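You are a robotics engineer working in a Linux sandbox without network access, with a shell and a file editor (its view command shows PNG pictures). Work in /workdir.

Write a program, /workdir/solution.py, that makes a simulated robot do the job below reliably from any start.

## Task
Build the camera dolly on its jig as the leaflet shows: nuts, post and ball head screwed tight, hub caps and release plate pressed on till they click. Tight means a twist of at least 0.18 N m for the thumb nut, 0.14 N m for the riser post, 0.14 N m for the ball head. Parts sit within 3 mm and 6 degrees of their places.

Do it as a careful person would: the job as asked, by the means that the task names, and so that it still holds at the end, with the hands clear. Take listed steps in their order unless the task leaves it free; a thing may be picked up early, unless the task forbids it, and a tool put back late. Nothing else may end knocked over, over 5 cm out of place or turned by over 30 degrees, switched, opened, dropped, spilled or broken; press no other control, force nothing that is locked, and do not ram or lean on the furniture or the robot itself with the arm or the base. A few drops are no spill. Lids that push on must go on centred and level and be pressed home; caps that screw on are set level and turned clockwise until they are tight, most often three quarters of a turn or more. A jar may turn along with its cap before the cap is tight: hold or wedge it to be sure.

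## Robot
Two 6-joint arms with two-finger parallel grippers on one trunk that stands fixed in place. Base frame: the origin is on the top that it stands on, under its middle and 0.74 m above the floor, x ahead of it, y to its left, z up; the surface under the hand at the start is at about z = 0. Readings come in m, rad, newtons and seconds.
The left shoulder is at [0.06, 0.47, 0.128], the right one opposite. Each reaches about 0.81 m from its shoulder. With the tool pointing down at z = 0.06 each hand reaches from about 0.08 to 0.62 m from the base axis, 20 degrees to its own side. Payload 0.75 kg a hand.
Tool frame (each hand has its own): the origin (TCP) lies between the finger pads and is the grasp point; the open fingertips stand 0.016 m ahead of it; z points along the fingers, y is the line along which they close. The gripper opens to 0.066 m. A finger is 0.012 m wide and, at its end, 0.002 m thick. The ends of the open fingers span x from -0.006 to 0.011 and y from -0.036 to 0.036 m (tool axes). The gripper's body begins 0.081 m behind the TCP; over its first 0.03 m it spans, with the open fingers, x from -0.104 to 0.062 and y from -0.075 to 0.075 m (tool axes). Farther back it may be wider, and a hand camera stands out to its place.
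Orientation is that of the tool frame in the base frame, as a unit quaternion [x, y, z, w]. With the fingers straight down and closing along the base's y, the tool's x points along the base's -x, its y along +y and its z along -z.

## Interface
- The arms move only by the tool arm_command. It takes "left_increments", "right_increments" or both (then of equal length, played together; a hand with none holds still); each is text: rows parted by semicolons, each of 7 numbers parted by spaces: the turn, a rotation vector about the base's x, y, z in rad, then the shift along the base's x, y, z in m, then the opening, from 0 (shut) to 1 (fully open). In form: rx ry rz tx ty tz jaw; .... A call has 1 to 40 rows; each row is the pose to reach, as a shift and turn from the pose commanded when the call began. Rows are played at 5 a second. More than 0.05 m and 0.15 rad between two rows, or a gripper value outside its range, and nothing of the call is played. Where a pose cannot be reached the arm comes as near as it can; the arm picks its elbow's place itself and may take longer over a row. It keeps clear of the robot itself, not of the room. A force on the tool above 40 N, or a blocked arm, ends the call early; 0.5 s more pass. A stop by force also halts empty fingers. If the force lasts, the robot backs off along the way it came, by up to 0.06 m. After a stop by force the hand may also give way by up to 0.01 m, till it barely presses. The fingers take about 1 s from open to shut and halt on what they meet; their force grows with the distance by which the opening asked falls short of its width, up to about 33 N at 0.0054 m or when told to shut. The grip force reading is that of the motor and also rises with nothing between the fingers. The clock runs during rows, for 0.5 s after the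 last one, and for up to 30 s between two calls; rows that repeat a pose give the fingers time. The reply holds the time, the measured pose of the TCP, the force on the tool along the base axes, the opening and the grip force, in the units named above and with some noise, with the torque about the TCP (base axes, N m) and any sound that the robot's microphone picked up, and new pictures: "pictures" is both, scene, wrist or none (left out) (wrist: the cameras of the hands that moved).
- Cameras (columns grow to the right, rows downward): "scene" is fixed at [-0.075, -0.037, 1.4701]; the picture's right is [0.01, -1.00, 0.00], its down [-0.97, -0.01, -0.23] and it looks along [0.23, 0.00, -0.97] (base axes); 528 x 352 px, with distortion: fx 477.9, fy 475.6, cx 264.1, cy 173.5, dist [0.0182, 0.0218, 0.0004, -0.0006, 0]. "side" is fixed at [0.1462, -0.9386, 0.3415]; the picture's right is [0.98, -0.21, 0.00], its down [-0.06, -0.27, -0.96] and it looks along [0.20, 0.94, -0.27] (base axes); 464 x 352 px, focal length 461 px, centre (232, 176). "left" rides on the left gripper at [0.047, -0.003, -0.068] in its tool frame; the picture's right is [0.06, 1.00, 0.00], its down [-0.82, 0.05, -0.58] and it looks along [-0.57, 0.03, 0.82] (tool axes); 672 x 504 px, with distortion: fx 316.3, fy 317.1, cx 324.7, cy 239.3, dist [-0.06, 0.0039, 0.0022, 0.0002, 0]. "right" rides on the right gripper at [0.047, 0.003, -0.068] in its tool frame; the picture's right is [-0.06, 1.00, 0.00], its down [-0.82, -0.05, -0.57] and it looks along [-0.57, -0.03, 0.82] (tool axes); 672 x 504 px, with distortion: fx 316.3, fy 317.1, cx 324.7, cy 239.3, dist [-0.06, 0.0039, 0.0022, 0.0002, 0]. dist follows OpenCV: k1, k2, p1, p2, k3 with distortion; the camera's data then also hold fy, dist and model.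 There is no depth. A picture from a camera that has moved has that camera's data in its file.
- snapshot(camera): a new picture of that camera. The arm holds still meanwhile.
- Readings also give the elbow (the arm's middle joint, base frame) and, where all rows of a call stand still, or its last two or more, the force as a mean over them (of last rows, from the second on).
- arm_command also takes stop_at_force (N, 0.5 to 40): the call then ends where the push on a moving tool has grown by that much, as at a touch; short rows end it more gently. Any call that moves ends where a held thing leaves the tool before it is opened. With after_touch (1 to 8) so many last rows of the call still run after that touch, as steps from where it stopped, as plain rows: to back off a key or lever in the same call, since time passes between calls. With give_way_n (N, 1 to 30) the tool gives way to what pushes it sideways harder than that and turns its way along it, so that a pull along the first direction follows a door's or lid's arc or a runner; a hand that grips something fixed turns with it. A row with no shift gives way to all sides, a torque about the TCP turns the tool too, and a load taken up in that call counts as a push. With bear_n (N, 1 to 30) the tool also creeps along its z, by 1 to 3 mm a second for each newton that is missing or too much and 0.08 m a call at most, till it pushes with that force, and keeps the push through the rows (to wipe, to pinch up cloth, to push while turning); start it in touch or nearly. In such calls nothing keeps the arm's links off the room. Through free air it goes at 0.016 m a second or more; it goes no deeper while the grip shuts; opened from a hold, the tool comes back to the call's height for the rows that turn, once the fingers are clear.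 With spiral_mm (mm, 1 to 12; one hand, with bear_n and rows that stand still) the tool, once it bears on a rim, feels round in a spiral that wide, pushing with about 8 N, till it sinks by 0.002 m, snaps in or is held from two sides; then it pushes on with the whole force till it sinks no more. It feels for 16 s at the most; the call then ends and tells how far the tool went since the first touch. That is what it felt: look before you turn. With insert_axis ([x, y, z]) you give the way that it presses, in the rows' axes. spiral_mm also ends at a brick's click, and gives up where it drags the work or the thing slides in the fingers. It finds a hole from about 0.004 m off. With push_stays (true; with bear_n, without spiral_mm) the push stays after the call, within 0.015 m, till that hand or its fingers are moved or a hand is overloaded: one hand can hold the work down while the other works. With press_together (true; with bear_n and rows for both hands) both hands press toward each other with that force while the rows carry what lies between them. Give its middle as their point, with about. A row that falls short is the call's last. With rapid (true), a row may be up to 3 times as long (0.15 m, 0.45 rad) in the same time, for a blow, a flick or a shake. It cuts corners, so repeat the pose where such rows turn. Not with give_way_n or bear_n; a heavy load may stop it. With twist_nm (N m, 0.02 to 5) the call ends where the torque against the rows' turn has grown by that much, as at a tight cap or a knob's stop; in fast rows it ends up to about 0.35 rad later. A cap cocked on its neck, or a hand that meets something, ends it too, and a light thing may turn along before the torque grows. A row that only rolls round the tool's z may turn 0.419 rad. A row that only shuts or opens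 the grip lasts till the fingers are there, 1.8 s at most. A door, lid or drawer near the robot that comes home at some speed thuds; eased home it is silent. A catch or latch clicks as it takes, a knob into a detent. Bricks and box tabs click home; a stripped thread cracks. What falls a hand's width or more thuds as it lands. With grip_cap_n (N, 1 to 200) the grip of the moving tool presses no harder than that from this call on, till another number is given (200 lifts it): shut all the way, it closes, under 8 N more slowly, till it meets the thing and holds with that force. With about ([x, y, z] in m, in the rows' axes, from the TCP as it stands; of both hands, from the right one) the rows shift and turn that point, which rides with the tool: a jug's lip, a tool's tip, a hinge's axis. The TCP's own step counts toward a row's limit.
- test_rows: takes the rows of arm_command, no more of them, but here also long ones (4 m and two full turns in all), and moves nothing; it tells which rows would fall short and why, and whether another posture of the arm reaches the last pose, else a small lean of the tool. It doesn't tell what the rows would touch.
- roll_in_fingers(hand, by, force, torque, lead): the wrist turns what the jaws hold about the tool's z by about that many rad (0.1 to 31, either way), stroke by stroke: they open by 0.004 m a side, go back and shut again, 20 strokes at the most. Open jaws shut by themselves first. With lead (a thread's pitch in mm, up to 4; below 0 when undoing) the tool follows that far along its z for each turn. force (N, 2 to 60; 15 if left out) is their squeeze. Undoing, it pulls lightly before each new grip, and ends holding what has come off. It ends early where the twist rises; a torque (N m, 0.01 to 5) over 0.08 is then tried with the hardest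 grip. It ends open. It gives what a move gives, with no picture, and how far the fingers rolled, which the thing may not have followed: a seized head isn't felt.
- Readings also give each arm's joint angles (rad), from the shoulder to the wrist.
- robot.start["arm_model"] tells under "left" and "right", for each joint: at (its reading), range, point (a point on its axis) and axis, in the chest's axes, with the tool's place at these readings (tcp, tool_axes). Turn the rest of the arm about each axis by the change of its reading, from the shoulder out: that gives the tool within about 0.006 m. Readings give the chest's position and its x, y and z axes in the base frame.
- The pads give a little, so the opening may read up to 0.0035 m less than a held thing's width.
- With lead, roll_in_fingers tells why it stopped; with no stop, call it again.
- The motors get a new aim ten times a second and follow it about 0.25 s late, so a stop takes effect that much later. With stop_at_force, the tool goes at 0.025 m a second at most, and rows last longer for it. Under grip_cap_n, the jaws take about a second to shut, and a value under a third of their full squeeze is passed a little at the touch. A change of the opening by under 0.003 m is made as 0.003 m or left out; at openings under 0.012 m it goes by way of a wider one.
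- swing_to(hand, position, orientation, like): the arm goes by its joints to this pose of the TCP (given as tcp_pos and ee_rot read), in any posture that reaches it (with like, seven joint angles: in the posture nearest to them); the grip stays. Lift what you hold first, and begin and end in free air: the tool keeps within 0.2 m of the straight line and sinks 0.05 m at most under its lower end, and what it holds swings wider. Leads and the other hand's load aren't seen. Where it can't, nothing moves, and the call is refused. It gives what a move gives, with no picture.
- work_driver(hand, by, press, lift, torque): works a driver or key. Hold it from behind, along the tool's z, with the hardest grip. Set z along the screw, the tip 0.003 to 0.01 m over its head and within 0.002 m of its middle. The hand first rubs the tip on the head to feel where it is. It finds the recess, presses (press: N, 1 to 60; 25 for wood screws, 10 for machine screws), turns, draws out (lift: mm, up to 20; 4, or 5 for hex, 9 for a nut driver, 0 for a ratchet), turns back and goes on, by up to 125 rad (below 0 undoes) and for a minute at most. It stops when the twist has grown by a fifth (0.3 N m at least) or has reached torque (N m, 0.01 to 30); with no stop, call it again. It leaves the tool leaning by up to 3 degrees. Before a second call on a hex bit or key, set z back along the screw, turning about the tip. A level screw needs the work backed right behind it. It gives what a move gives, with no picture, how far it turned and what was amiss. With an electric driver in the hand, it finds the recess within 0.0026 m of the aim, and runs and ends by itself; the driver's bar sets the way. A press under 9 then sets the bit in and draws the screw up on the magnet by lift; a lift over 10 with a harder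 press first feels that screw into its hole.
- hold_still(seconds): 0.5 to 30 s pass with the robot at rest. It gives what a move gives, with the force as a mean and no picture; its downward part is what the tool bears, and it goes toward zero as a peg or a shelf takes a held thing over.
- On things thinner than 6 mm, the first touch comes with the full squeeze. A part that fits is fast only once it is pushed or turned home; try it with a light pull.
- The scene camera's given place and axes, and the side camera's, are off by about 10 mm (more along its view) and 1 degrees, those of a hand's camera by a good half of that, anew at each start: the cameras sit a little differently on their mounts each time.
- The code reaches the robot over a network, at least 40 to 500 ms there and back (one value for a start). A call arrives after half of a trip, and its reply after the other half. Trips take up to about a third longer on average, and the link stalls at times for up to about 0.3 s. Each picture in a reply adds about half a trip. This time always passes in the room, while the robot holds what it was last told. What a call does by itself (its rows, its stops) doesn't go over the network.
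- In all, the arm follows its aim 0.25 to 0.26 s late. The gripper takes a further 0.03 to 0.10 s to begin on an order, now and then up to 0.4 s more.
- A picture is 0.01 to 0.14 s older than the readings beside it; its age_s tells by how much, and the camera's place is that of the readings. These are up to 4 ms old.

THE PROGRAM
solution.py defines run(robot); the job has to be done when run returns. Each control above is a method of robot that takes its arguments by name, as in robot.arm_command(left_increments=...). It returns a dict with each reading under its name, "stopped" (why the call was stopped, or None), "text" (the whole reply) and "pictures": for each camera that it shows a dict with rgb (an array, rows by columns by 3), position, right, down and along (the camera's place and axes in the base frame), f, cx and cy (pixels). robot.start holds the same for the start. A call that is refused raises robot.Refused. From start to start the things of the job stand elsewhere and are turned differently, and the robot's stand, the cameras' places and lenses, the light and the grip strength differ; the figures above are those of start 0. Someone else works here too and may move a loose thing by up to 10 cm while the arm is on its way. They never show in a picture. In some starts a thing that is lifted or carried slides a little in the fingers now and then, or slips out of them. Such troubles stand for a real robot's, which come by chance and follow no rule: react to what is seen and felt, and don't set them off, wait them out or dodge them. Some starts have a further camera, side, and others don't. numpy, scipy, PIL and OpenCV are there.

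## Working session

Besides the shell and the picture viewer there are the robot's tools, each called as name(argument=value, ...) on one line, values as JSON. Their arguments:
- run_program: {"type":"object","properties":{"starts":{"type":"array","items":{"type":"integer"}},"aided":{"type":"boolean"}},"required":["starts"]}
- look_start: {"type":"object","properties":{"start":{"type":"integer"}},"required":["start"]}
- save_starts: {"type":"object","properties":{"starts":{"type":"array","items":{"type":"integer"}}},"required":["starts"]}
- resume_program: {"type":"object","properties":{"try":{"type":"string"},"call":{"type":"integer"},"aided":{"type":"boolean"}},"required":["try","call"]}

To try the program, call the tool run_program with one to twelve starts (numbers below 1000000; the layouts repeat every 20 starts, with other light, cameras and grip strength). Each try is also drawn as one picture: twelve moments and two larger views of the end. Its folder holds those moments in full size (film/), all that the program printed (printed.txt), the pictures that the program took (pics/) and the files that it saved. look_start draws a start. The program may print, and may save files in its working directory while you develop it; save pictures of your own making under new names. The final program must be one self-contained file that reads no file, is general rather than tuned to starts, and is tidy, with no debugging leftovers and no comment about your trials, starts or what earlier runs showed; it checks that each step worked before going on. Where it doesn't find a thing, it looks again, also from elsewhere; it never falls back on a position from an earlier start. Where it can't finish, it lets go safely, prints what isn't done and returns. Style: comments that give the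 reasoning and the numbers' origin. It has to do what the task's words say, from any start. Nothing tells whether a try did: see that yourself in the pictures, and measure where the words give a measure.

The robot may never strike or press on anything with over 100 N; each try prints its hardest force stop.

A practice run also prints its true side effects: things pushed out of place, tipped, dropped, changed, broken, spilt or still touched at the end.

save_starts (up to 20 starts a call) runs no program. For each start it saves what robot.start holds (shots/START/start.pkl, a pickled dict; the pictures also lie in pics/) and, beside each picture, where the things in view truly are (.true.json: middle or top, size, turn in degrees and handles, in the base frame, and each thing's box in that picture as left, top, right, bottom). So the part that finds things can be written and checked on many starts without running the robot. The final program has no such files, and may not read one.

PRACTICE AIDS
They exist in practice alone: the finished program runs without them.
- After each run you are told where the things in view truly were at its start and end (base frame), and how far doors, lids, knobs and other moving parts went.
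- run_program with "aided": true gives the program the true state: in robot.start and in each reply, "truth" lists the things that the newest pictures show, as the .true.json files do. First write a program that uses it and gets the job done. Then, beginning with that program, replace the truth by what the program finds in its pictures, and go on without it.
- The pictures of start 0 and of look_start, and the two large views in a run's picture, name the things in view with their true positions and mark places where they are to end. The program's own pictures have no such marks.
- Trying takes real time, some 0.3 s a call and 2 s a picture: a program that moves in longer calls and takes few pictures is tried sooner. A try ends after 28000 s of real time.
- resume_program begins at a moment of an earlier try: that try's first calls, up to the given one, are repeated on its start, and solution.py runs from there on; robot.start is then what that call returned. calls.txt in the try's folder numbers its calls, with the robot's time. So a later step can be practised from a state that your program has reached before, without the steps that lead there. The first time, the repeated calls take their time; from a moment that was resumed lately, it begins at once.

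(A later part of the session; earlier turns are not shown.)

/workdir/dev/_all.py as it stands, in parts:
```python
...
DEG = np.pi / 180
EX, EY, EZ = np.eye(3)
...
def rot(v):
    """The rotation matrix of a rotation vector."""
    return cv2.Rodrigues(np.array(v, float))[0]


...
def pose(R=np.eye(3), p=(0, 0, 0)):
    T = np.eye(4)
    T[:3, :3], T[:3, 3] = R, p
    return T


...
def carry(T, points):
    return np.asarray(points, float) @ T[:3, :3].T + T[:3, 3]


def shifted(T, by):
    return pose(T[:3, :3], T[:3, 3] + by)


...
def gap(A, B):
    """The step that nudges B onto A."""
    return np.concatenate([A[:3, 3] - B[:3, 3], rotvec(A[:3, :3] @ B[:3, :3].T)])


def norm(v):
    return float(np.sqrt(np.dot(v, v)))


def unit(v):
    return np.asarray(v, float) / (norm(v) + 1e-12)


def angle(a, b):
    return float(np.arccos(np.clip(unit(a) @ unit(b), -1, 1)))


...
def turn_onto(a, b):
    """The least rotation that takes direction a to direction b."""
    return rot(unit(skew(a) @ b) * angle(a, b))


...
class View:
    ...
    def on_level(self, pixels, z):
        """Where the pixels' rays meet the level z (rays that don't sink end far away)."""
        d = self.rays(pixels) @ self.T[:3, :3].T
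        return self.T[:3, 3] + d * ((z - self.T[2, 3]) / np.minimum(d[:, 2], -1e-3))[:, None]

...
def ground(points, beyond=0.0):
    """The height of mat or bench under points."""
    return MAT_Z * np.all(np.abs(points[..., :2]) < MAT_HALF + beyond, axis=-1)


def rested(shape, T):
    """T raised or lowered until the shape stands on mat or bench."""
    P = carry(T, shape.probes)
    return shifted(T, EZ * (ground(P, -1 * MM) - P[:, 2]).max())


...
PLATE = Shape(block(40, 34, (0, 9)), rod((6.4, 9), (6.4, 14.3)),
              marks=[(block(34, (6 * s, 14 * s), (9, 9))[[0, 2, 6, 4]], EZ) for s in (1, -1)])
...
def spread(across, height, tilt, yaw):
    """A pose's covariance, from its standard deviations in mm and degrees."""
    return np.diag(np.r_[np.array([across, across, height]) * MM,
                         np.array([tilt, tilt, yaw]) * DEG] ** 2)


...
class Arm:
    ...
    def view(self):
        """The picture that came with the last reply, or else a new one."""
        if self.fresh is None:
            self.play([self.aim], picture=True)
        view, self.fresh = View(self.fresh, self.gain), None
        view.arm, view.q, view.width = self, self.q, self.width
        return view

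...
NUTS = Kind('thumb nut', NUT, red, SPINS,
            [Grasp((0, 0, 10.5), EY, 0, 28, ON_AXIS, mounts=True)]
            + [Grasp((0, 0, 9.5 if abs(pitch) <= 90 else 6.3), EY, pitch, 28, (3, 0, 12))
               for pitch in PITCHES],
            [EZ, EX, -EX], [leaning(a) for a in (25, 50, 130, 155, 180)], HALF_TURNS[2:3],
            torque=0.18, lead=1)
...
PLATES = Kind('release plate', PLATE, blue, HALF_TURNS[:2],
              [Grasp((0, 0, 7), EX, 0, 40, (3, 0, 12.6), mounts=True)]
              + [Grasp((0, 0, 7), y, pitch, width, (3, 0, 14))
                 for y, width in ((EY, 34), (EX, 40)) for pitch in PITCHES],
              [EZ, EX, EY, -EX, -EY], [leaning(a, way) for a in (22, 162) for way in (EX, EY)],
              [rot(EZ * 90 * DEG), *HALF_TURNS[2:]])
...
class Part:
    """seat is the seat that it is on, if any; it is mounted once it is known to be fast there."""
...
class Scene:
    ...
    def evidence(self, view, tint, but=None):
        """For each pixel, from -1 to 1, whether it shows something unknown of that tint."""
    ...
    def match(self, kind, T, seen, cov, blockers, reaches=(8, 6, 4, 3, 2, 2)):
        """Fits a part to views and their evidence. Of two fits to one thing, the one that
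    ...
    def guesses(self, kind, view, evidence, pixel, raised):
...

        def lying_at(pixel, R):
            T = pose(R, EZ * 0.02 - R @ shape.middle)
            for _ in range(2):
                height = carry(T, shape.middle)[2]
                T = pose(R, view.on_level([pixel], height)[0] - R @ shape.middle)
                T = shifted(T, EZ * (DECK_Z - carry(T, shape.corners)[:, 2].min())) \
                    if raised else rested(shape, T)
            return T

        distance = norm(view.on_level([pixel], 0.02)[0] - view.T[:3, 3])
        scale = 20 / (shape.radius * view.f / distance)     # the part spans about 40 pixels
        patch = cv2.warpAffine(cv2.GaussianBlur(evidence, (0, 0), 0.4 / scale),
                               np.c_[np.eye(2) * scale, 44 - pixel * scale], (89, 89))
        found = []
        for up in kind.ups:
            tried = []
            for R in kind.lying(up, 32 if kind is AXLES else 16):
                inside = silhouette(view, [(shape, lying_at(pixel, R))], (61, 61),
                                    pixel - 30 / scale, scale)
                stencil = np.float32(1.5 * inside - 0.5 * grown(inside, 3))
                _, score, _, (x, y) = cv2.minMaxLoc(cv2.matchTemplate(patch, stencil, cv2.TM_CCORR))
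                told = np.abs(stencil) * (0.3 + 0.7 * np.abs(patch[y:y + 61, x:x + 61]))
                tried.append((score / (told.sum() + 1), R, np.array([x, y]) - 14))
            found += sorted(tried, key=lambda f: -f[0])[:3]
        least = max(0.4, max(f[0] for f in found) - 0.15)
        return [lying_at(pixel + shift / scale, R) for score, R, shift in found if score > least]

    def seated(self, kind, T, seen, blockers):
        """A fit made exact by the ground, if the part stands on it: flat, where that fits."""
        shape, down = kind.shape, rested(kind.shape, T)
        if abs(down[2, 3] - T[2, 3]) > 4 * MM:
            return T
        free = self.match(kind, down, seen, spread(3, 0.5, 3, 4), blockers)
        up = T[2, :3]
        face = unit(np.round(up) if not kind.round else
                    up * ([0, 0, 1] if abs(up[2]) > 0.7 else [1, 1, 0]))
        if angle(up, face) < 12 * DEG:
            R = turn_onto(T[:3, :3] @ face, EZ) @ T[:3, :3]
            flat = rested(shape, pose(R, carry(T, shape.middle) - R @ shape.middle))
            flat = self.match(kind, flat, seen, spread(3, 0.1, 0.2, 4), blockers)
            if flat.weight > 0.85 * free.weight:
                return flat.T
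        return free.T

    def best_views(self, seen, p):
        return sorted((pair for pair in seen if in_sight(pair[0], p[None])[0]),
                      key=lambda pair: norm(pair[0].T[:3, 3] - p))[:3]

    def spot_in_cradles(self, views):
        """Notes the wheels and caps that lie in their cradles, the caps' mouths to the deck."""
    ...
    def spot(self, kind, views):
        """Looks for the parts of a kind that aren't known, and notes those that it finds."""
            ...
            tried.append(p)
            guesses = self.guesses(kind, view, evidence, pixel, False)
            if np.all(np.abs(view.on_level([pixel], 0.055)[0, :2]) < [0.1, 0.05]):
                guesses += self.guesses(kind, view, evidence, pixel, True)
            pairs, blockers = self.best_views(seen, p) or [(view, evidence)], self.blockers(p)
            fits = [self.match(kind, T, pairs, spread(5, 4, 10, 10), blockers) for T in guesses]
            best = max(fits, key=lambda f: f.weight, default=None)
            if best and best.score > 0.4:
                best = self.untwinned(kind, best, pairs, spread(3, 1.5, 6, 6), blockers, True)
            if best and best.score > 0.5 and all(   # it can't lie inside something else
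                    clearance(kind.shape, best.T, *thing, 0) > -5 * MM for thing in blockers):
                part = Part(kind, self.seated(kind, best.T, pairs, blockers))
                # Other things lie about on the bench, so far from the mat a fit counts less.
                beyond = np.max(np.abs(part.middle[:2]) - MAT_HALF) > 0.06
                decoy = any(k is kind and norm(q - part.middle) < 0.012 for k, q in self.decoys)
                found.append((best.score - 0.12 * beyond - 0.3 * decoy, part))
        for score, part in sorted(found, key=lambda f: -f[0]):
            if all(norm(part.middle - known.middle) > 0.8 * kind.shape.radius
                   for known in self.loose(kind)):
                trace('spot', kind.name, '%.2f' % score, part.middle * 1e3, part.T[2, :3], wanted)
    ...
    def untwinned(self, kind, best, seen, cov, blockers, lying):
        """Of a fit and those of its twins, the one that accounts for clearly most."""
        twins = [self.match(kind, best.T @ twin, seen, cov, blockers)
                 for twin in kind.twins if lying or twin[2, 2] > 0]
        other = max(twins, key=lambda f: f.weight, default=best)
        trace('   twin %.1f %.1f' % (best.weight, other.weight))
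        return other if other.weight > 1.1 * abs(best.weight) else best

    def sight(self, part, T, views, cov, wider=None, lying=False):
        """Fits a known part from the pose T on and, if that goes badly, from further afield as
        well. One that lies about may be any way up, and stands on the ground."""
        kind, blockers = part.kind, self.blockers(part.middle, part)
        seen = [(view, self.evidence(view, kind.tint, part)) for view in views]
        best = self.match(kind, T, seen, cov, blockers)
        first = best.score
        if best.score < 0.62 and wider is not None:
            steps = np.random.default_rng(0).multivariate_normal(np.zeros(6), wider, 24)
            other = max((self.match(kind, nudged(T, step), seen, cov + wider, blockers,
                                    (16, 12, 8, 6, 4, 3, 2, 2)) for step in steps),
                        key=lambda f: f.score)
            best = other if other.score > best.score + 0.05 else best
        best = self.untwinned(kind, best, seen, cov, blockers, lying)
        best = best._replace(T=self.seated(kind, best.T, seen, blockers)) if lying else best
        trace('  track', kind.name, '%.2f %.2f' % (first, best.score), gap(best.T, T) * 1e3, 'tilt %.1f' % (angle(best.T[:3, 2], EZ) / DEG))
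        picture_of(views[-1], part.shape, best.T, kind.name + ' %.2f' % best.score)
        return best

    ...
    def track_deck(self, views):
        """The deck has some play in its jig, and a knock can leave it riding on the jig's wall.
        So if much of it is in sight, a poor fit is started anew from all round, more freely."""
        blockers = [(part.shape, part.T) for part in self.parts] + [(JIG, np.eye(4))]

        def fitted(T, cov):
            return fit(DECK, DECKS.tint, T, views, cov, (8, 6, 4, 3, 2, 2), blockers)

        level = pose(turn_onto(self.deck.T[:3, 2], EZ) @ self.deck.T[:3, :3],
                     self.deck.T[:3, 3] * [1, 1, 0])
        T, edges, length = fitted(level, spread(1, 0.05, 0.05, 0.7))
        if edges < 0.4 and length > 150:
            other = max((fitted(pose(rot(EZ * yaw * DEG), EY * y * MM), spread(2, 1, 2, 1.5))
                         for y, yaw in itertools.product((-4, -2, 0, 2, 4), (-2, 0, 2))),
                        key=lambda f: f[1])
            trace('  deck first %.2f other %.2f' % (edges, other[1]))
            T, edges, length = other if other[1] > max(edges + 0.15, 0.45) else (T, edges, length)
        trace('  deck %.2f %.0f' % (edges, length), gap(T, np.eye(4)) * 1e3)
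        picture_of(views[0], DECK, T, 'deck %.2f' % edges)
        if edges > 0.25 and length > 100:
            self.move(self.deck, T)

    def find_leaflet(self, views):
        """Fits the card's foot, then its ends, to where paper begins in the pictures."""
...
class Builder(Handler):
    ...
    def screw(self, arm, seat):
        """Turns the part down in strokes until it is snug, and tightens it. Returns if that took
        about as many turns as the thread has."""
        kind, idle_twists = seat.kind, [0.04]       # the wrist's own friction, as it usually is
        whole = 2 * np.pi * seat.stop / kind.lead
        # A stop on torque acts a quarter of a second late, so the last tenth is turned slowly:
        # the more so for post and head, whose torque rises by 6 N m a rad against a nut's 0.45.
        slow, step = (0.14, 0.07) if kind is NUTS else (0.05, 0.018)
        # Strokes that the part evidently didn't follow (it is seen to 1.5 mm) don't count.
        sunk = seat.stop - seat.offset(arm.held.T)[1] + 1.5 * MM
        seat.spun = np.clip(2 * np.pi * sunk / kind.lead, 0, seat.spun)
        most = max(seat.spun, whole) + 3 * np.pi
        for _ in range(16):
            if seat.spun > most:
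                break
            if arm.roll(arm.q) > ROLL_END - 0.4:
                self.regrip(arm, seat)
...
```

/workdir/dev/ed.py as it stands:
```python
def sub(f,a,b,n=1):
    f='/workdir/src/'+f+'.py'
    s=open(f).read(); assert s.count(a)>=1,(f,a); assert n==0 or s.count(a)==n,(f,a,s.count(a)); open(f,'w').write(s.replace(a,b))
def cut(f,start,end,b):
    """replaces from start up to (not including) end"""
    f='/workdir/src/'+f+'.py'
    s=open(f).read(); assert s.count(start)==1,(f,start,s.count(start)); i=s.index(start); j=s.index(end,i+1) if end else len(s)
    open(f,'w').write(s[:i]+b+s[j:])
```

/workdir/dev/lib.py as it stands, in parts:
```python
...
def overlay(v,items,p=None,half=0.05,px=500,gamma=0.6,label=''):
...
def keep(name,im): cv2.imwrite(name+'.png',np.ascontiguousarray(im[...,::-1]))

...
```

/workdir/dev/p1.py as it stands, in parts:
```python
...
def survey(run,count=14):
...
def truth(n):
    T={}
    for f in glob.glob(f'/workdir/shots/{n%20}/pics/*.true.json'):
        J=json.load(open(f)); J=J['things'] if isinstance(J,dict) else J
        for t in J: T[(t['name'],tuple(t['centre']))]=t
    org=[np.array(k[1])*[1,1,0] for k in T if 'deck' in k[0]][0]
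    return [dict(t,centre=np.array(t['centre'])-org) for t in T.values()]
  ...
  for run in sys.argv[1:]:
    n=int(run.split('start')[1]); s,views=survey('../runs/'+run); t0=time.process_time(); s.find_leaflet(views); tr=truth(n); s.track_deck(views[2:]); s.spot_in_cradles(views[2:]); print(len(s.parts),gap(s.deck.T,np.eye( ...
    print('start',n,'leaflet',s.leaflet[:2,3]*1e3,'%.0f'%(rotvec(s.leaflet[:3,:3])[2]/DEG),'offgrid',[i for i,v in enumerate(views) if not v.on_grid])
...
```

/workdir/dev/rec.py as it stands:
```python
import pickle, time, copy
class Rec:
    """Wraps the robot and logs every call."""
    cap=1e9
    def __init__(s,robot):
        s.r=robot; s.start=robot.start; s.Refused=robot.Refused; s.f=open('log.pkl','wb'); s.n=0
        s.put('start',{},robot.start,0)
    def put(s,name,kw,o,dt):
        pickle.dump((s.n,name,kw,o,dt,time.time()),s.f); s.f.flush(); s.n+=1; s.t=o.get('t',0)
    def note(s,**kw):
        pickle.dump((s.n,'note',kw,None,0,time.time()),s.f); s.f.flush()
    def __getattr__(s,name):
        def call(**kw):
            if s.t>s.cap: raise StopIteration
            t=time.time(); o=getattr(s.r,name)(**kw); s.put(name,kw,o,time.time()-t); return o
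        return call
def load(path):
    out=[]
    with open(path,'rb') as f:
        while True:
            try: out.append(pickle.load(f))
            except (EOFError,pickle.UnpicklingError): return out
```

View /workdir/v/a.png

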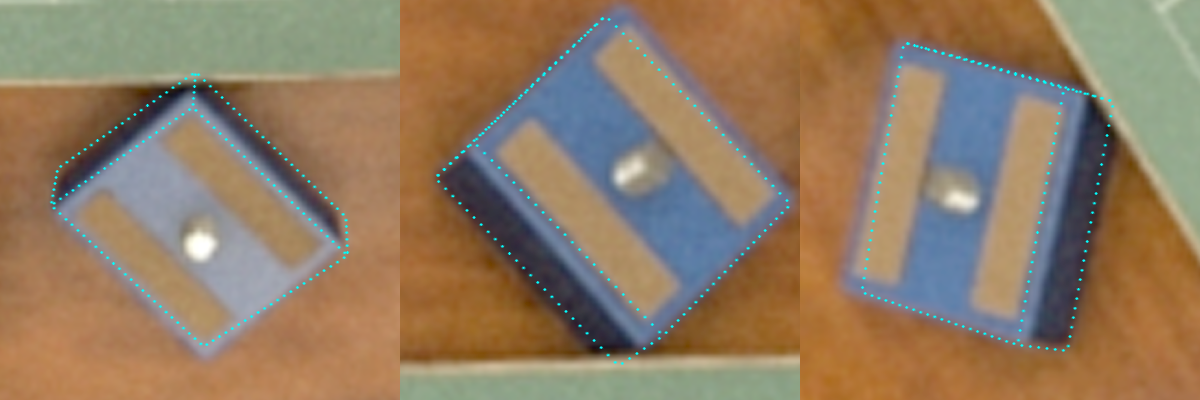

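```bash
cd /workdir; cat src/c_shape.py src/d_fit.py
```

```text
# ---------------------------------------------------------------------------------------------
# Shapes, as unions of convex solids. Sizes are in mm, measured with the hand cameras.
# ---------------------------------------------------------------------------------------------

def block(*spans):
    """A box's corners; a span is (from, to) or a width about the middle."""
    return np.array(list(itertools.product(*[s if np.ndim(s) else (-s / 2, s / 2)
                                             for s in spans]))) * MM


def rod(*rings, axis=2, at=(0, 0, 0)):
    """A turned solid's corners, from rings of (diameter, place along the axis)."""
    a = np.arange(24) * np.pi / 12
    points = [np.c_[d / 2 * np.cos(a), d / 2 * np.sin(a), np.full(24, z)] for d, z in rings]
    return (np.roll(np.concatenate(points), axis - 2, 1) + at) * MM


class Shape:
    """marks are outlines drawn on its faces (holes, pads), each with that face's normal; seams
    are rings drawn round its z axis."""

    def __init__(self, *solids, marks=(), seams=(), spacing=1.6 * MM):
        self.solids, self.corners, self.faces = solids, np.concatenate(solids), []
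        edges = [(a, b, n, n) for ring, n in marks for a, b in zip(ring, np.roll(ring, 1, 0))]
        edges += [(a, b, *[unit((a + b) * [1, 1, 0])] * 2)
                  for ring in seams for a, b in zip(ring, np.roll(ring, 1, 0))]
        for points in solids:
            hull = ConvexHull(points)
            self.faces.append(np.unique(hull.equations.round(7), axis=0))
            for i, j in np.argwhere(hull.neighbors > np.arange(hull.nsimplex)[:, None]):
                n, m = hull.equations[[i, hull.neighbors[i, j]], :3]
                if n @ m < 0.9999:
                    edges.append((*points[np.delete(hull.simplices[i], j)], n, m))
        samples = []
        for a, b, n, m in edges:
            count = int(norm(b - a) / spacing) + 1
            samples += [(a + (b - a) * (k + 0.5) / count, (b - a) / count, n, m)
                        for k in range(count)]
        # Points along the edges, the stretch that each stands for, and the faces that meet there.
        self.points, self.stretch, self.n, self.m = np.array(samples).transpose(1, 0, 2)
        cosine = (self.n * self.m).sum(1)
        self.sharp = (cosine < 0.87) | (cosine > 0.99999)
        self.probes = np.r_[self.corners, self.points[self.sharp][::2]]
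        self.low, self.high = self.corners.min(0), self.corners.max(0)
        self.middle = (self.low + self.high) / 2
        self.radius = np.linalg.norm(self.corners - self.middle, axis=1).max()

    def distance(self, points):
        """How far points lie outside, at least."""
        return np.min([(points @ f[:, :3].T + f[:, 3]).max(-1) for f in self.faces], 0)

    def hides(self, points, eye):
        hidden = np.zeros(len(points), bool)
        for f in self.faces:
            a, b = points @ f[:, :3].T + f[:, 3] + 1e-4, f[:, :3] @ eye + f[:, 3] + 1e-4
            t = a / (a - b + 1e-15)
            hidden |= (np.where(a > b, t, 0).max(1, initial=0)
                       < np.where(a > b, 1, t).min(1, initial=1))
        return hidden

    def contour(self, eye):
        """Which edge points show from there, and for those on an outline the way out of it."""
        ray = eye - self.points
        one, other = (ray * self.n).sum(1) > 0, (ray * self.m).sum(1) > 0
        i = np.flatnonzero((one != other) | (one & self.sharp))
        i = i[~self.hides(self.points[i], eye)]
        return i, (self.n + self.m)[i] * (one != other)[i, None]


def clearance(a, A, b, B, enough):
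    """The gap between shape a at pose A and shape b at B, as far as it is less than enough."""
    for one, other, T in ((a, b, inv(B) @ A), (b, a, inv(A) @ B)):
        P = carry(T, one.probes)
        P = P[np.all((P > other.low - enough) & (P < other.high + enough), axis=1)]
        if len(P):
            enough = min(enough, other.distance(P).min())
    return enough


def ground(points, beyond=0.0):
    """The height of mat or bench under points."""
    return MAT_Z * np.all(np.abs(points[..., :2]) < MAT_HALF + beyond, axis=-1)


def rested(shape, T):
    """T raised or lowered until the shape stands on mat or bench."""
    P = carry(T, shape.probes)
    return shifted(T, EZ * (ground(P, -1 * MM) - P[:, 2]).max())


# A part's z axis points back along the way that it goes on, from the face that leads.
AXLE = Shape(block(70, 22, (0, 16)),
             *[rod((8, 35 * s), (8, 66.3 * s), (6, 67.3 * s), axis=0, at=(0, 0, 8))
               for s in (1, -1)], marks=[(rod((7, 16)), EZ), (rod((7, 0)), -EZ)])
NUT = Shape(rod((26.8, 4), (28.8, 5), (28.8, 13), (26.8, 14)), rod((15, 0), (15, 4)),
            marks=[(rod((7, 14)), EZ), (rod((7, 0)), -EZ)])
WHEEL = Shape(rod((46, 0), (52, 3), (52, 19), (46, 22)),
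              marks=[(rod((d, z)), n) for d in (8.2, 22) for z, n in ((0, -EZ), (22, EZ))])
CAP = Shape(rod((16.3, 0), (16.3, 14), (12.5, 16)), marks=[(rod((8, 0)), -EZ)],
            seams=[rod((16.3, 9.8))])
POST = Shape(rod((24.8, 0), (24.8, 36)), rod((9.5, 36), (9.5, 44)), marks=[(rod((9.5, 0)), -EZ)],
             seams=[rod((24.8, 10)), rod((24.8, 32))])
HEAD = Shape(rod((34.2, 0), (34.2, 33), (26, 36)), rod((23, 36), (17, 40), (10, 42.5)),
             rod((10, 42), (10, 46.7)), block(46.7, 43.4, (46.7, 52.5)),
             *[block(32, (17.8 * s, 21.2 * s), (52.5, 56.5)) for s in (1, -1)],
             *[block((20.8 * s, 23.3 * s), 15, (52.5, 55.3)) for s in (1, -1)],
             marks=[(rod((9.5, 0)), -EZ)])
PLATE = Shape(block(40, 34, (0, 9)), rod((6.4, 9), (6.4, 14.3)),
              marks=[(block(34, (6 * s, 14 * s), (9, 9))[[0, 2, 6, 4]], EZ) for s in (1, -1)])

# The deck and its jig, in the mat's frame.
STUD_X, CHANNEL_Z, DECK_Z = 68 * MM, 41.5 * MM, 44.5 * MM
DECK = Shape(block(170, 64, (33.5, 41.5)), block(112, 64, (41.5, 44.5)),
             *[block((80 * s, 85 * s), 64, (41.5, 44.5)) for s in (1, -1)],
             *[rod((6, 41.5), (6, 68), (4, 69), at=(68 * s, 0, 0)) for s in (1, -1)],
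             rod((9.5, 44.5), (9.5, 53)))
JIG = Shape(block(184, 49, (11, 33.5)),
            *[block(64, (32.7 * s, 38.5 * s), (11, 40.5)) for s in (1, -1)],
            *[block((85.7 * s, 92 * s), 40, (33.5, 40.5)) for s in (1, -1)])
CRADLES = [Shape(*[block((near * s, far * s), length, (11, top)) + np.array([x, y, 0]) * MM
                   for s in (1, -1)], spacing=3 * MM)
           for x, near, far, length, top in ((5, 17, 21, 18, 18), (-80, 6.5, 11.5, 14.4, 14))
           for y in (-220, -150, 150, 220)]
# The leaflet is an A3 card that leans back by 29 degrees from its foot, with a prop behind it.
LEAFLET = Shape(np.r_[block((0, 144), 420, (0, 0)), block((144, 144), 420, (260, 260))],
                spacing=8 * MM)
# The robot's mast and the arms' feet, in the base frame.
STAND = Shape(rod((100, 0), (100, 60)), rod((50, 60), (50, 450)),
              *[rod((d, 0), (d, top), at=(60, y, 0)) for y in (470, -470)
                for d, top in ((180, 45), (100, 130))], spacing=15 * MM)


def finger(side):
    """A shut finger in the tool's frame. Only its end is pad; behind that it falls back."""
    def solid(*sections):
        return np.concatenate([block(x, (y[0] * side, y[1] * side), (z, z))
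                               for z, x, y in sections])
    return Shape(solid((16, (-3, 9), (0, 2)), (0, (-8.5, 12.5), (1.5, 9.5)),
                       (-22, (-16, 17), (3.5, 20)), (-55, (-27, 22), (6, 30))),
                 solid((-26, (10, 20), (5, 21)), (-40, (10, 30), (5, 29)),
                       (-75, (-22, 24), (5, 31))), spacing=3 * MM)


FINGERS = {1: finger(1), -1: finger(-1)}
# The fingers' rail, the hand's camera, the housing on the other side, and the wrist.
HAND = Shape(block((-24, 22), 152, (-97, -72)), block((20, 62), 34, (-95, -68)),
             block((-106, -35), 56, (-136, -94)), block((-36, 26), 70, (-200, -97)),
             spacing=7 * MM)
FOREARM = Shape(block(70, 70, (0, 310)), spacing=10 * MM)


def fingers(tool, width):
    return [(FINGERS[s], tool @ pose(p=EY * s * width / 2)) for s in (1, -1)]


# ---------------------------------------------------------------------------------------------
# Fitting a shape to pictures
# ---------------------------------------------------------------------------------------------

def in_sight(view, points, blockers=()):
    """Which points lie in the picture, clear of the fingers and of the (shape, pose) given."""
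    pixels = view.project(points)
    seen = np.all((pixels > 3) & (pixels < np.array(view.rgb.shape[1::-1]) - 4), axis=1)
    for shape, T in [*fingers(view.tool, view.width - 0.4 * MM), *blockers]:
        back = inv(T)
        seen[seen] = ~shape.hides(carry(back, points[seen]), carry(back, view.T[:3, 3]))
    return seen


def edge_pull(view, shape, tint, T, reach, blockers):
    """For each edge point in sight: how many pixels away the likeliest edge in the picture lies,
    that distance's slope by the pose, the edge's strength (0 to 1) and the point's weight."""
    i, outward = shape.contour(carry(inv(T), view.T[:3, 3]))
    P = carry(T, shape.points[i])
    seen = in_sight(view, P, blockers)
    if seen.sum() < 4:
        return np.zeros(0), np.zeros((0, 6)), np.zeros(0), np.zeros(0)
    i, outward, P = i[seen], outward[seen] @ T[:3, :3].T, P[seen]
    at = view.project(P)
    slope = (view.project(P[:, None] + 1e-4 * np.eye(3)) - at[:, None]) * 1e4
    along = np.einsum('ij,ijk->ik', shape.stretch[i] @ T[:3, :3].T, slope)
    length = np.linalg.norm(along, axis=1)
    n = along[:, ::-1] * [-1, 1] / (length[:, None] + 1e-9)
    slope = np.einsum('ijk,ik->ij', slope, n)
    flip = np.where((slope * outward).sum(1) < 0, -1, 1)[:, None]
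    n, slope = n * flip, slope * flip
    s = np.arange(-2 * reach - 4, 2 * reach + 5) / 2
    xy = (at[:, None] + n[:, None] * s[:, None]).astype(np.float32)
    line = cv2.remap(view.smooth, xy[..., 0], xy[..., 1], cv2.INTER_LINEAR,
                     borderMode=cv2.BORDER_REPLICATE).astype(np.float32) + 12
    change = line[:, 2:] - line[:, :-2]
    change = 2 * change - change.mean(2, keepdims=True)     # hue counts double: shadows lack it
    g = np.linalg.norm(change, axis=2) / line.mean((1, 2))[:, None]
    before, g, after = g[:, 2:-4], g[:, 3:-3], g[:, 4:-2]
    strength = g ** 2 / (g ** 2 + 0.12 ** 2) * ((g >= before) & (g > after))
    own = tint(line - 12)
    inner, outer = own[:, :-8], own[:, 8:]
    strength *= 0.2 + 0.8 * np.where(outward.any(1)[:, None], inner, np.maximum(inner, outer))
    best = np.arange(len(i)), (strength * np.exp(-(s[4:-4] / (0.7 * reach)) ** 2)).argmax(1)
    crest = (after - before)[best] / (np.abs(2 * g - before - after)[best] + 1e-6)
    return (s[4:-4][best[1]] + 0.25 * np.clip(crest, -1, 1),
            np.c_[slope, np.cross(P - T[:3, 3], slope)], strength[best], np.minimum(length / 4, 1))


def fit(shape, tint, T, views, cov, reaches=(8, 6, 4, 3, 2, 2), blockers=()):
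    """The pose near T (its covariance is cov) at which the shape's edges lie on those in the
    pictures, the share of them that do, and how much edge was in sight."""
    start, prior = T, np.linalg.inv(cov)
    for reach in reaches:
        pulls = [edge_pull(view, shape, tint, T, reach, blockers) for view in views]
        r, J, strength, weight = (np.concatenate(x) for x in zip(*pulls))
        w = weight * strength / (1 + (r / (0.4 * reach)) ** 2) / (0.4 * reach) ** 2
        T = nudged(T, np.linalg.solve(J.T @ (J * w[:, None]) + prior,
                                      J.T @ (w * r) + prior @ gap(start, T)))
    return T, weight @ (strength * np.exp(-r ** 2 / 2)) / (weight.sum() + 1e-6), weight.sum()


def spread(across, height, tilt, yaw):
    """A pose's covariance, from its standard deviations in mm and degrees."""
    return np.diag(np.r_[np.array([across, across, height]) * MM,
                         np.array([tilt, tilt, yaw]) * DEG] ** 2)


# Tints tell from 0 to 1 how like a part's colour each pixel is. They go by the logarithms of
# red over green and blue over green, which light and shade change little: the mat has about
# (-0.2, -0.3), metal and black things (0.07, -0.15), the bench (0.7, -0.4 to -1.5).

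def hues(rgb):
    r, g, b = np.moveaxis(np.asarray(rgb, np.float32) + 4, -1, 0)
    return np.log(r / g), np.log(b / g), g


def above(x, limit, width):
    return np.clip(0.5 + (x - limit) / width, 0, 1)


def silver(rgb):
    a, b, level = hues(rgb)
    return (above(a, -0.05, 0.08) * above(-a, -0.27, 0.1) * above(b, -0.42, 0.1)
            * above(level, 42, 20))


def black(rgb):
    """Glossy black takes on the mat's green, but stays far darker than the mat in shade."""
    a, b, level = hues(rgb)
    return (np.maximum(above(a, -0.07, 0.1), above(-level, -42, 14)) * above(-a, -0.33, 0.15)
            * above(-level, -100, 30))


def red(rgb):
    a, b, level = hues(rgb)
    return above(a + 1.5 * b, 0.15, 0.2) * above(a, 0.35, 0.1) * above(a + np.log(level), 4, 0.3)


def orange(rgb):
    a, b, level = hues(rgb)
    return above(a, 0.35, 0.15) * above(-b, 0.5, 0.15) * above(level, 35, 15)


def blue(rgb):
    """The plate is blue. The tan of its pads, like that of glare on the bench, tells nothing."""
    a, b, level = hues(rgb)
    tan = above(a, -0.06, 0.06) * above(-a, -0.45, 0.08) * above(level, 60, 20)
    return np.maximum(above(b - a, -0.03, 0.1) * above(b, -0.07, 0.1), 0.5 * tan)


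def silhouette(view, things, size=None, corner=0, scale=1):
    """A mask of what those (shape, pose) cover in the picture, or in a scaled patch of it."""
    mask = np.zeros(size or view.rgb.shape[:2], np.uint8)
    for shape, T in things:
        pixels = np.int32((view.project(carry(T, shape.corners)) - corner) * scale * 16)
        for solid in np.split(pixels, np.cumsum([len(s) for s in shape.solids[:-1]], dtype=int)):
            cv2.fillConvexPoly(mask, cv2.convexHull(solid), 1, shift=4)
    return mask


def grown(mask, by):
    return cv2.dilate(mask, np.ones((2 * by + 1, 2 * by + 1), np.uint8))


def agreement(view, evidence, shape, T):
    """How much of a shape's silhouette speaks for it, less the like colour just outside it; and
    how much of the silhouette tells either way. Both are in pixels."""
    inside = silhouette(view, [(shape, T)])
    x, y, w, h = cv2.boundingRect(inside)
    patch = np.s_[max(y - 8, 0):y + h + 8, max(x - 8, 0):x + w + 8]
    inside, evidence = inside[patch], evidence[patch]
    rim = grown(inside, 2 + max(w, h) // 30) - grown(inside, 1)
    pro, told = np.maximum(evidence, 0), np.abs(evidence)
    return (pro * inside).sum() - (pro * rim).sum(), (told * inside).sum()
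```

```bash
cd /workdir/dev; cat > q1.py <<'E'
from p1 import *
import lib
run=sys.argv[1]
n=int(run.split('start')[1]); s,views=survey('../runs/'+run); s.find_leaflet(views); tr=truth(n); s.track_deck(views[2:]); s.spot_in_cradles(views[2:])
s.spot(NUTS,views[2:])
t=[t for t in tr if 'plate' in t['name']][0]; print(t['centre']*1e3)
T=pose(rot(EZ*t['yaw']*DEG),t['centre']*[1,1,0])
seen=[(v,s.evidence(v,blue)) for v in views[2:]]
pairs=s.best_views(seen,t['centre'])
for cov in (spread(3,.1,.2,4),spread(5,4,10,10)):
    m=s.match(PLATES,T,pairs,cov,[]); print(m.score,m.weight,gap(m.T,T)*1e3)
om=s.match
def mm(kind,T0,seen,cov,*a,**k):
    m=om(kind,T0,seen,cov,*a,**k); print('  ',carry(T0,PLATE.middle)*1e3,T0[2,:3],'%.0f'%(np.arctan2(T0[1,0],T0[0,0])/DEG),'->',carry(m.T,PLATE.middle)*1e3,m.T[2,:3],'%.0f'%(np.arctan2(m.T[1,0],m.T[0,0])/DEG),'%.2f %.0f'%m[1:]); return m
s.match=mm
s.spot(PLATES,views[2:])
ims=[overlay(v,[(PLATE,m.T)],t['centre'],0.04,300) for v,_ in pairs]
ev=[]
for v,e in pairs:
    rgb=v.rgb; v.rgb=np.repeat(np.uint8(127+127*e)[...,None],3,2); ev.append(overlay(v,[],t['centre'],0.04,300,gamma=1)); v.rgb=rgb
keep('/workdir/v/a',np.vstack([np.hstack(ims),np.hstack(ev)]))
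E
python3 q1.py 019_start1 | tail -40
```

```text
[-172.00 -103.00    7.00]
0.765897345736595 119.71618640870248 [-0.53  0.62  0.12  3.78  1.35 -0.46]
0.7753072046783177 126.00883515813787 [-0.16  0.45  0.95 27.15  2.24 -8.20]
   [-81.08 466.92  17.00] [0.00 1.00 0.00] -90 -> [-84.23 468.41  13.12] [0.01 0.99 0.11] -90 0.48 7
   [-75.50 466.75  17.00] [0.00 1.00 0.00] 90 -> [-79.10 468.37  12.50] [-0.02  0.99 -0.11] 89 0.47 10
   [-81.08 466.92  17.00] [ 0.00 -1.00  0.00] 90 -> [-84.28 468.42  12.90] [-0.02 -0.99  0.11] 90 0.49 8
   [-75.50 466.75  17.00] [ 0.00 -1.00  0.00] -90 -> [-79.08 468.25  12.57] [ 0.03 -0.99 -0.11] -91 0.47 10
   [-79.10 468.37  12.50] [ 0.99  0.02 -0.11] 7 -> [-80.69 470.20  10.58] [ 0.98 -0.02 -0.20] -11 0.46 5
   [-79.10 468.37  12.50] [0.02 0.99 0.11] -91 -> [-80.19 467.51  12.82] [0.03 0.99 0.12] -90 0.31 -2
   [-79.10 468.37  12.50] [-0.02 -0.99  0.11] 89 -> [-80.15 467.44  12.75] [-0.03 -0.99  0.11] 90 0.31 -2
   [-164.34 -112.61   17.00] [0.00 1.00 0.00] 45 -> [-164.44 -112.94   18.32] [ 0.07  1.00 -0.02] 40 0.53 19
   [-167.70 -108.96   17.00] [0.00 1.00 0.00] -135 -> [-168.20 -108.16   14.87] [-0.07  0.99 -0.09] -140 0.57 20
   [-164.34 -112.61   17.00] [ 0.00 -1.00  0.00] -135 -> [-164.46 -112.92   18.13] [-0.07 -1.00 -0.02] -140 0.53 19
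   [-167.70 -108.96   17.00] [ 0.00 -1.00  0.00] 45 -> [-168.75 -107.59   15.78] [ 0.07 -1.00 -0.01] 40 0.60 23
   [-170.96 -107.34   14.12] [0.37 0.00 0.93] -45 -> [-173.14 -105.34   10.41] [0.30 0.06 0.95] -47 0.47 -3
   [-167.69 -106.93   14.12] [0.37 0.00 0.93] -67 -> [-167.87 -106.03   13.32] [ 0.40 -0.10  0.91] -65 0.47 -0
   [-169.33 -105.51   13.00] [0.00 0.37 0.93] -135 -> [-169.08 -106.65   13.53] [-0.05  0.53  0.85] -139 0.57 29
   [-172.02 -106.49    7.94] [ 0.31  0.00 -0.95] -45 -> [-173.77 -103.80    3.16] [ 0.28 -0.07 -0.96] -47 0.52 5
   [-169.03 -106.13    7.79] [ 0.00  0.31 -0.95] 45 -> [-171.40 -102.82    3.40] [ 0.12  0.20 -0.97] 42 0.67 33
   [-171.40 -102.82    3.40] [ 0.20 -0.12 -0.97] -50 -> [-170.84 -104.10    5.18] [ 0.23  0.03 -0.97] -47 0.59 20
   [-171.40 -102.82    3.40] [-0.12  0.20  0.97] -138 -> [-171.35 -103.21    4.24] [-0.04  0.25  0.97] -140 0.59 40
   [-171.40 -102.82    3.40] [ 0.12 -0.20  0.97] 42 -> [-171.32 -103.22    4.25] [ 0.04 -0.25  0.97] 40 0.59 39
   [-167.98 -108.87   17.00] [0.00 1.00 0.00] -135 -> [-168.77 -107.53   16.40] [-0.06  1.00  0.01] -141 0.61 26
   [-164.87 -112.34   17.00] [0.00 1.00 0.00] 45 -> [-164.59 -112.79   18.53] [ 0.07  1.00 -0.04] 40 0.53 20
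   [-167.98 -108.87   17.00] [ 0.00 -1.00  0.00] 45 -> [-168.78 -107.48   16.29] [ 0.06 -1.00  0.01] 39 0.60 25
   [-164.87 -112.34   17.00] [ 0.00 -1.00  0.00] -135 -> [-164.60 -112.78   18.50] [-0.07 -1.00 -0.03] -140 0.53 20
   [-171.28 -106.69   14.12] [0.37 0.00 0.93] -45 -> [-172.43 -105.39   13.71] [0.42 0.04 0.91] -46 0.47 -2
   [-168.09 -106.84   14.12] [0.37 0.00 0.93] -67 -> [-168.57 -105.72   12.81] [ 0.40 -0.10  0.91] -65 0.46 -1
   [-168.56 -107.16   13.00] [0.00 0.37 0.93] -135 -> [-169.49 -105.94    9.00] [-0.04  0.36  0.93] -140 0.61 45
   [-168.54 -106.03   13.00] [0.00 0.37 0.93] -158 -> [-169.05 -106.28   12.95] [0.10 0.38 0.92] -151 0.50 9
   [-170.67 -106.97    7.94] [ 0.31  0.00 -0.95] -45 -> [-174.43 -103.49    1.78] [ 0.22  0.09 -0.97] -43 0.62 28
   [-168.47 -105.93    7.94] [ 0.31  0.00 -0.95] -68 -> [-169.91 -104.99    6.79] [ 0.33  0.11 -0.94] -62 0.49 4
   [-168.00 -107.94    7.79] [ 0.00  0.31 -0.95] 45 -> [-171.10 -103.45    2.80] [ 0.08  0.18 -0.98] 41 0.72 50
   [-171.10 -103.45    2.80] [ 0.18 -0.08 -0.98] -50 -> [-172.21 -104.51    3.18] [ 0.15  0.06 -0.99] -46 0.54 13
   [-171.10 -103.45    2.80] [-0.08  0.18  0.98] -139 -> [-171.25 -103.24    3.92] [-0.05  0.26  0.96] -140 0.59 41
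   [-171.10 -103.45    2.80] [ 0.08 -0.18  0.98] 41 -> [-171.24 -103.26    4.01] [ 0.05 -0.26  0.96] 40 0.59 41
```

View /workdir/v/a.png

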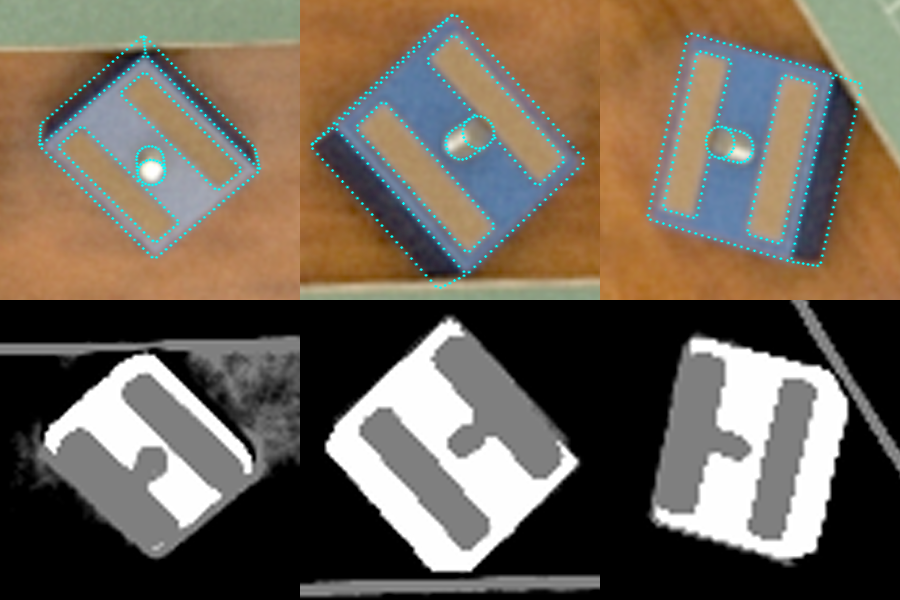

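```bash
cd /workdir/dev; python3 - <<'E'
from ed import *
sub('g_scene',"""            found += sorted(tried, key=lambda f: -f[0])[:3]
        least = max(0.4, max(f[0] for f in found) - 0.15)
        return [lying_at(pixel + shift / scale, R) for score, R, shift in found if score > least]
""","""            found += enumerate(sorted(tried, key=lambda f: -f[0])[:3])
        # The best of each way up is let off more, as a face may be of a colour that tells nothing.
        top = max(score for _, (score, _, _) in found)
        return [lying_at(pixel + shift / scale, R) for rank, (score, R, shift) in found
                if score > max(0.35, top - (0.15 if rank else 0.4))]
""")
sub('i_build',"""        # A stop on torque acts a quarter of a second late, so the last tenth is turned slowly:
        # the more so for post and head, whose torque rises by 6 N m a rad against a nut's 0.45.
        slow, step = (0.14, 0.07) if kind is NUTS else (0.05, 0.018)
""","""        # Once a part is snug, its torque rises by about 0.5 N m a rad. A stop on torque acts a
        # quarter of a second late, so the last tenth of the thread is turned slowly.
        slow, step = (0.14, 0.07) if kind is NUTS else (0.1, 0.05)
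""")
E
python3 q1.py 019_start1 | tail -8; (time python3 p1.py 019_start1 019_start17 019_start11 019_start7 019_start15 019_start14) 2>&1 | cut -c1-260 | tail -40
```

```text
   [-168.28 -103.02    7.79] [ 0.00  0.31 -0.95] 45 -> [-171.81 -103.19    5.48] [ 0.01  0.37 -0.93] 41 0.68 39
   [-164.43 -101.71   18.01] [ 0.00  0.31 -0.95] -135 -> [-168.54 -101.30   16.66] [ 0.03  0.37 -0.93] -137 0.37 4
   [-166.21 -103.13    7.79] [ 0.00  0.31 -0.95] 68 -> [-164.78 -104.17    9.27] [ 0.02  0.36 -0.93] 65 0.46 2
   [-171.33 -102.89   10.06] [-0.08  0.01  1.00] 133 -> [-169.71 -104.70   11.69] [-0.17  0.08  0.98] 135 0.53 18
   [-171.33 -102.89   10.06] [ 0.01 -0.08 -1.00] -137 -> [-171.66 -103.65    7.76] [-0.03 -0.30 -0.95] -140 0.66 38
   [-171.33 -102.89   10.06] [-0.01  0.08 -1.00] 43 -> [-171.71 -103.56    7.64] [ 0.03  0.30 -0.95] 40 0.67 39
   [-171.33 -102.89    8.79] [-0.01 -0.08  1.00] 43 -> [-172.06 -102.82    8.24] [0.01 0.02 1.00] 41 0.78 127
   [-171.33 -102.89    7.15] [0.00 0.00 1.00] 43 -> [-172.52 -102.41    7.27] [0.00 0.00 1.00] 41 0.77 119
8 [-0.07  0.07  0.03  0.39  0.64  0.95] start 1 leaflet [184.84   9.00] 1 offgrid []
    nut  0.78(-0,-0,-0|0/0) 0.76(0,0,-0|0/0) x0.54[-46,480] x0.54[-46,482]   late  0.67(2,-3,5|1/0)   axle  0.76(0,0,-0|0/0) 0.73(-0,0,-0|16/18)   head  0.65(0,0,1|78/79)   post  0.66(0,0,-1|90/90) x0.44[-259,495]   cpu 35
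8 [-0.16 -0.38  0.02  0.94  0.21  1.69] start 17 leaflet [202.06  26.98] 2 offgrid []
    nut  0.84(-0,0,1|50/49) 0.78(-0,-0,0|0/0) x0.53[-46,482] x0.53[-46,481]   late  0.79(-1,0,1|27/28) x0.38[-78,472]   axle  0.71(-0,0,-0|0/0) 0.68(2,0,-2|10/0) x0.52[-193,-331]   head  0.60(0,-0,-0|83/83)   post  0.68(-0,0,-1|90/90) x0.39[-211,-312]   cpu 41
8 [-0.08  0.03  0.02  0.46  0.53  0.85] start 11 leaflet [206.21  -2.99] 4 offgrid []
    nut  0.78(-0,0,0|0/0) 0.69(-0,0,0|50/50) x0.54[-46,482] x0.54[-46,480]   late  0.79(-1,0,1|25/27)   axle  0.76(-0,0,-0|0/0) 0.67(-0,1,-1|4/4)   head  0.66(-0,0,-0|83/83)   post  0.77(0,1,-1|90/90)   cpu 39
8 [-0.12  0.13  0.03  0.07  0.43  0.59] start 7 leaflet [197.63 -17.99] 2 offgrid []
    nut  0.78(-0,0,-0|0/0) 0.78(-0,0,-0|0/0) x0.52[-46,481] x0.51[-4,481]   late  0.82(-0,-0,1|14/15)   axle  0.71(-0,0,-0|0/0) 0.68(0,0,-0|0/0)   head  0.60(-1,1,2|84/89)   post  0.64(0,0,-1|90/90) x0.42[-273,-71]   cpu 38
8 [-0.10 -0.11  0.05  0.51  0.18  1.33] start 15 leaflet [187.37  35.99] 1 offgrid []
    nut  0.75(0,0,-0|0/0) 0.71(-0,0,-0|0/0) x0.55[-46,482] x0.54[-43,479]   late  0.83(-1,-0,0|0/0) x0.40[-125,468]   axle  0.76(-0,0,-0|0/0) 0.69(-0,0,-0|0/0)   head  0.72(0,1,-0|83/83)   post  0.63(-0,0,-1|90/90) x0.54[-62,21] x0.41[-273,-28]   cpu 42
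8 [-0.15  0.03  0.04  0.31  0.49  0.24] start 14 leaflet [198.57  44.97] -2 offgrid []
    nut  0.79(-0,0,-0|0/0) 0.72(-0,-0,0|23/23) x0.53[-46,483] x0.53[-46,482]   late  0.82(-0,0,0|0/0)   axle  0.77(0,-0,-0|90/90) 0.74(-0,0,-0|4/5)   head  0.71(-0,-0,1|84/83)   post  0.62(0,-0,-1|90/90) x0.50[-264,-564]   cpu 37

real	4m1.299s
user	4m1.427s
sys	0m0.505s
```

```bash
cd /workdir/dev; python3 - <<'E'
from ed import *
cut('g_scene',"        def lying_at(pixel, R):","        distance = norm(view.on_level([pixel], 0.02)[0] - view.T[:3, 3])\n        scale","""        def lying_at(pixel, R):
            flat = raised or any(angle(R[2], up) < DEG for up in kind.rests)
            T = pose(R, EZ * 0.02 - R @ shape.middle)
            for _ in range(2):
                middle = view.on_level([pixel], carry(T, shape.middle)[2])[0]
                T = pose(R, middle - R @ shape.middle)
                rise = (DECK_Z if raised else ground(middle)) - carry(T, shape.corners)[:, 2].min()
                T = shifted(T, EZ * rise) if flat else rested(shape, T)
            return T

""")
cut('g_scene',"    def seated(self, kind, T, seen, blockers):","    def best_views","""    def seated(self, kind, found, seen, blockers):
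        \"\"\"A fit made exact by the ground, if the part stands on it: flat, where that fits.\"\"\"
        shape, T = kind.shape, found.T
        down = rested(shape, T)
        if abs(down[2, 3] - T[2, 3]) < 4 * MM:
            found = self.match(kind, down, seen, spread(3, 0.5, 3, 4), blockers)
        up, middle = T[2, :3], carry(T, shape.middle)
        face = unit(np.round(up) if not kind.round else
                    up * ([0, 0, 1] if abs(up[2]) > 0.7 else [1, 1, 0]))
        R = turn_onto(T[:3, :3] @ face, EZ) @ T[:3, :3]
        flat = pose(R, middle - R @ shape.middle)
        rise = ground(middle) - carry(flat, shape.corners)[:, 2].min()
        if angle(up, face) < 12 * DEG and abs(rise) < 6 * MM:
            flat = self.match(kind, shifted(flat, EZ * rise), seen, spread(3, 0.1, 0.2, 4), blockers)
            if flat.weight > 0.85 * found.weight:
                return flat
        return found

""")
sub('g_scene',"""                best = self.untwinned(kind, best, pairs, spread(3, 1.5, 6, 6), blockers, True)
""","""                best = self.untwinned(kind, best, pairs, spread(3, 1.5, 6, 6), blockers, True)
                best = self.seated(kind, best, pairs, blockers)
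""")
sub('g_scene',"part = Part(kind, self.seated(kind, best.T, pairs, blockers))","part = Part(kind, best.T)")
sub('g_scene',"best = best._replace(T=self.seated(kind, best.T, seen, blockers)) if lying else best","best = self.seated(kind, best, seen, blockers) if lying else best")
E
(python3 p1.py 019_start1 019_start17 019_start11 019_start7 019_start3 019_start0 > /tmp/p1a.txt 2>&1 &
python3 p1.py 019_start15 019_start14 019_start2 019_start10 019_start18 019_start22 > /tmp/p1b.txt 2>&1; wait); grep -hv "^8 " /tmp/p1a.txt /tmp/p1b.txt | sed 's/ x0.5[1-5]\[-[0-9]*,4[78][0-9]\]//g' | cut -c1-260; grep -hc "^8 " /tmp/p1a.txt /tmp/p1b.txt
```

```text
    nut  0.76(-0,-0,-0|0/0) 0.75(0,0,-0|0/0)   late  0.77(-1,1,0|0/0)   axle  0.74(0,0,-0|0/0) 0.73(-0,0,-0|16/18)   head  0.62(1,0,2|79/79)   post  0.66(0,0,-1|90/90) x0.44[-259,495]   cpu 30
    nut  0.83(-0,0,1|50/49) 0.76(-0,-0,0|0/0)   late  0.79(-1,0,1|27/28) x0.41[-78,472]   axle  0.72(-0,0,-0|0/0) 0.68(2,0,-3|12/0) x0.52[-200,-325]   head  0.60(0,-0,-0|83/83)   post  0.67(-0,0,-1|90/90) x0.39[-211,-312]   cpu 37
    nut  0.77(-0,0,0|0/0) 0.68(-0,0,0|50/50)   late  0.81(-1,0,1|25/27)   axle  0.76(-0,0,-0|0/0) 0.67(-0,1,-1|4/4)   head  0.66(-0,0,-0|83/83)   post  0.77(0,1,-1|90/90)   cpu 34
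    nut  0.77(-0,0,-0|0/0) 0.77(-0,0,-0|0/0)   late  0.82(-0,-0,1|14/15)   axle  0.70(-0,0,-0|0/0) 0.66(0,0,-0|0/0)   head  0.69(0,-0,0|89/89)   post  0.64(0,0,-1|90/90) x0.42[-273,-71]   cpu 35
    nut  0.81(-0,-0,-0|0/0) 0.73(1,-0,0|50/49)   late  0.83(-1,0,0|0/0)   axle  0.72(-0,0,-0|0/0) 0.53(4,-3,-10|0/14)   head  0.65(-0,0,2|76/83)   post  0.70(-0,0,-1|90/90) x0.38[-271,18]   cpu 34
    nut  0.85(-0,-0,0|49/48) 0.77(0,0,-0|0/0)   late  0.74(-1,0,0|0/0)   axle  0.81(-0,0,-0|0/0) 0.72(-0,-0,0|0/0)   head  0.73(-0,0,-0|78/78)   post  0.71(0,0,-1|90/90) x0.42[238,-239]   cpu 28
    nut  0.74(0,0,-0|0/0) 0.70(-0,0,-0|0/0)   late  0.83(-1,-0,0|0/0) x0.40[-125,468]   axle  0.76(-0,0,-0|0/0) 0.68(-0,0,-0|0/0)   head  0.72(0,1,-0|83/83)   post  0.63(-0,0,-1|90/90) x0.54[-62,21] x0.40[-273,-28]   cpu 40
    nut  0.77(-0,0,-0|0/0) 0.71(-0,-0,0|23/23)   late  0.82(-0,0,0|0/0)   axle  0.77(0,-0,-0|90/90) 0.74(-0,1,1|11/5)   head  0.73(-0,-0,1|84/83)   post  0.62(-0,-0,-1|90/90) x0.50[-264,-564]   cpu 33
    nut  0.69(0,-1,0|90/90) 0.64(0,-2,-0|80/90)   late  0.80(-0,0,0|0/0)   axle  0.74(-0,0,-0|0/0) 0.69(0,-0,-0|0/0)   head  0.69(-0,0,1|71/70)   post  0.64(-0,1,-1|90/90)   cpu 33
    nut  0.77(-0,0,0|0/0) 0.68(0,0,-0|180/180)   late  0.82(-1,-0,0|25/26)   axle  0.78(-0,0,-0|0/0) 0.70(-0,0,-0|0/0)   head  0.71(1,-0,-0|83/83)   post  0.69(1,0,-1|90/90)   cpu 37
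    nut  0.79(-0,0,0|0/0) 0.77(-0,-0,-0|0/0)   late  0.85(-0,0,0|0/0) x0.38[-79,467]   axle  0.72(0,0,-0|0/0) 0.71(-0,-0,-0|0/0) x0.42[-251,-520]   head  0.67(-0,-0,1|84/83)   post  0.70(0,-0,-1|90/90)   cpu 32
    nut  0.67(0,-1,0|90/90) 0.60(-0,-0,0|90/90)   late  0.79(-0,0,0|0/0) x0.41[-78,471] x0.41[-83,465]   axle  0.74(-0,0,-0|0/0) 0.66(1,0,0|8/0) x0.41[-248,-515]   head  0.58(-0,0,-1|74/70)   post  0.60(-0,1,-1|90/90)   cpu 36
6
6
```

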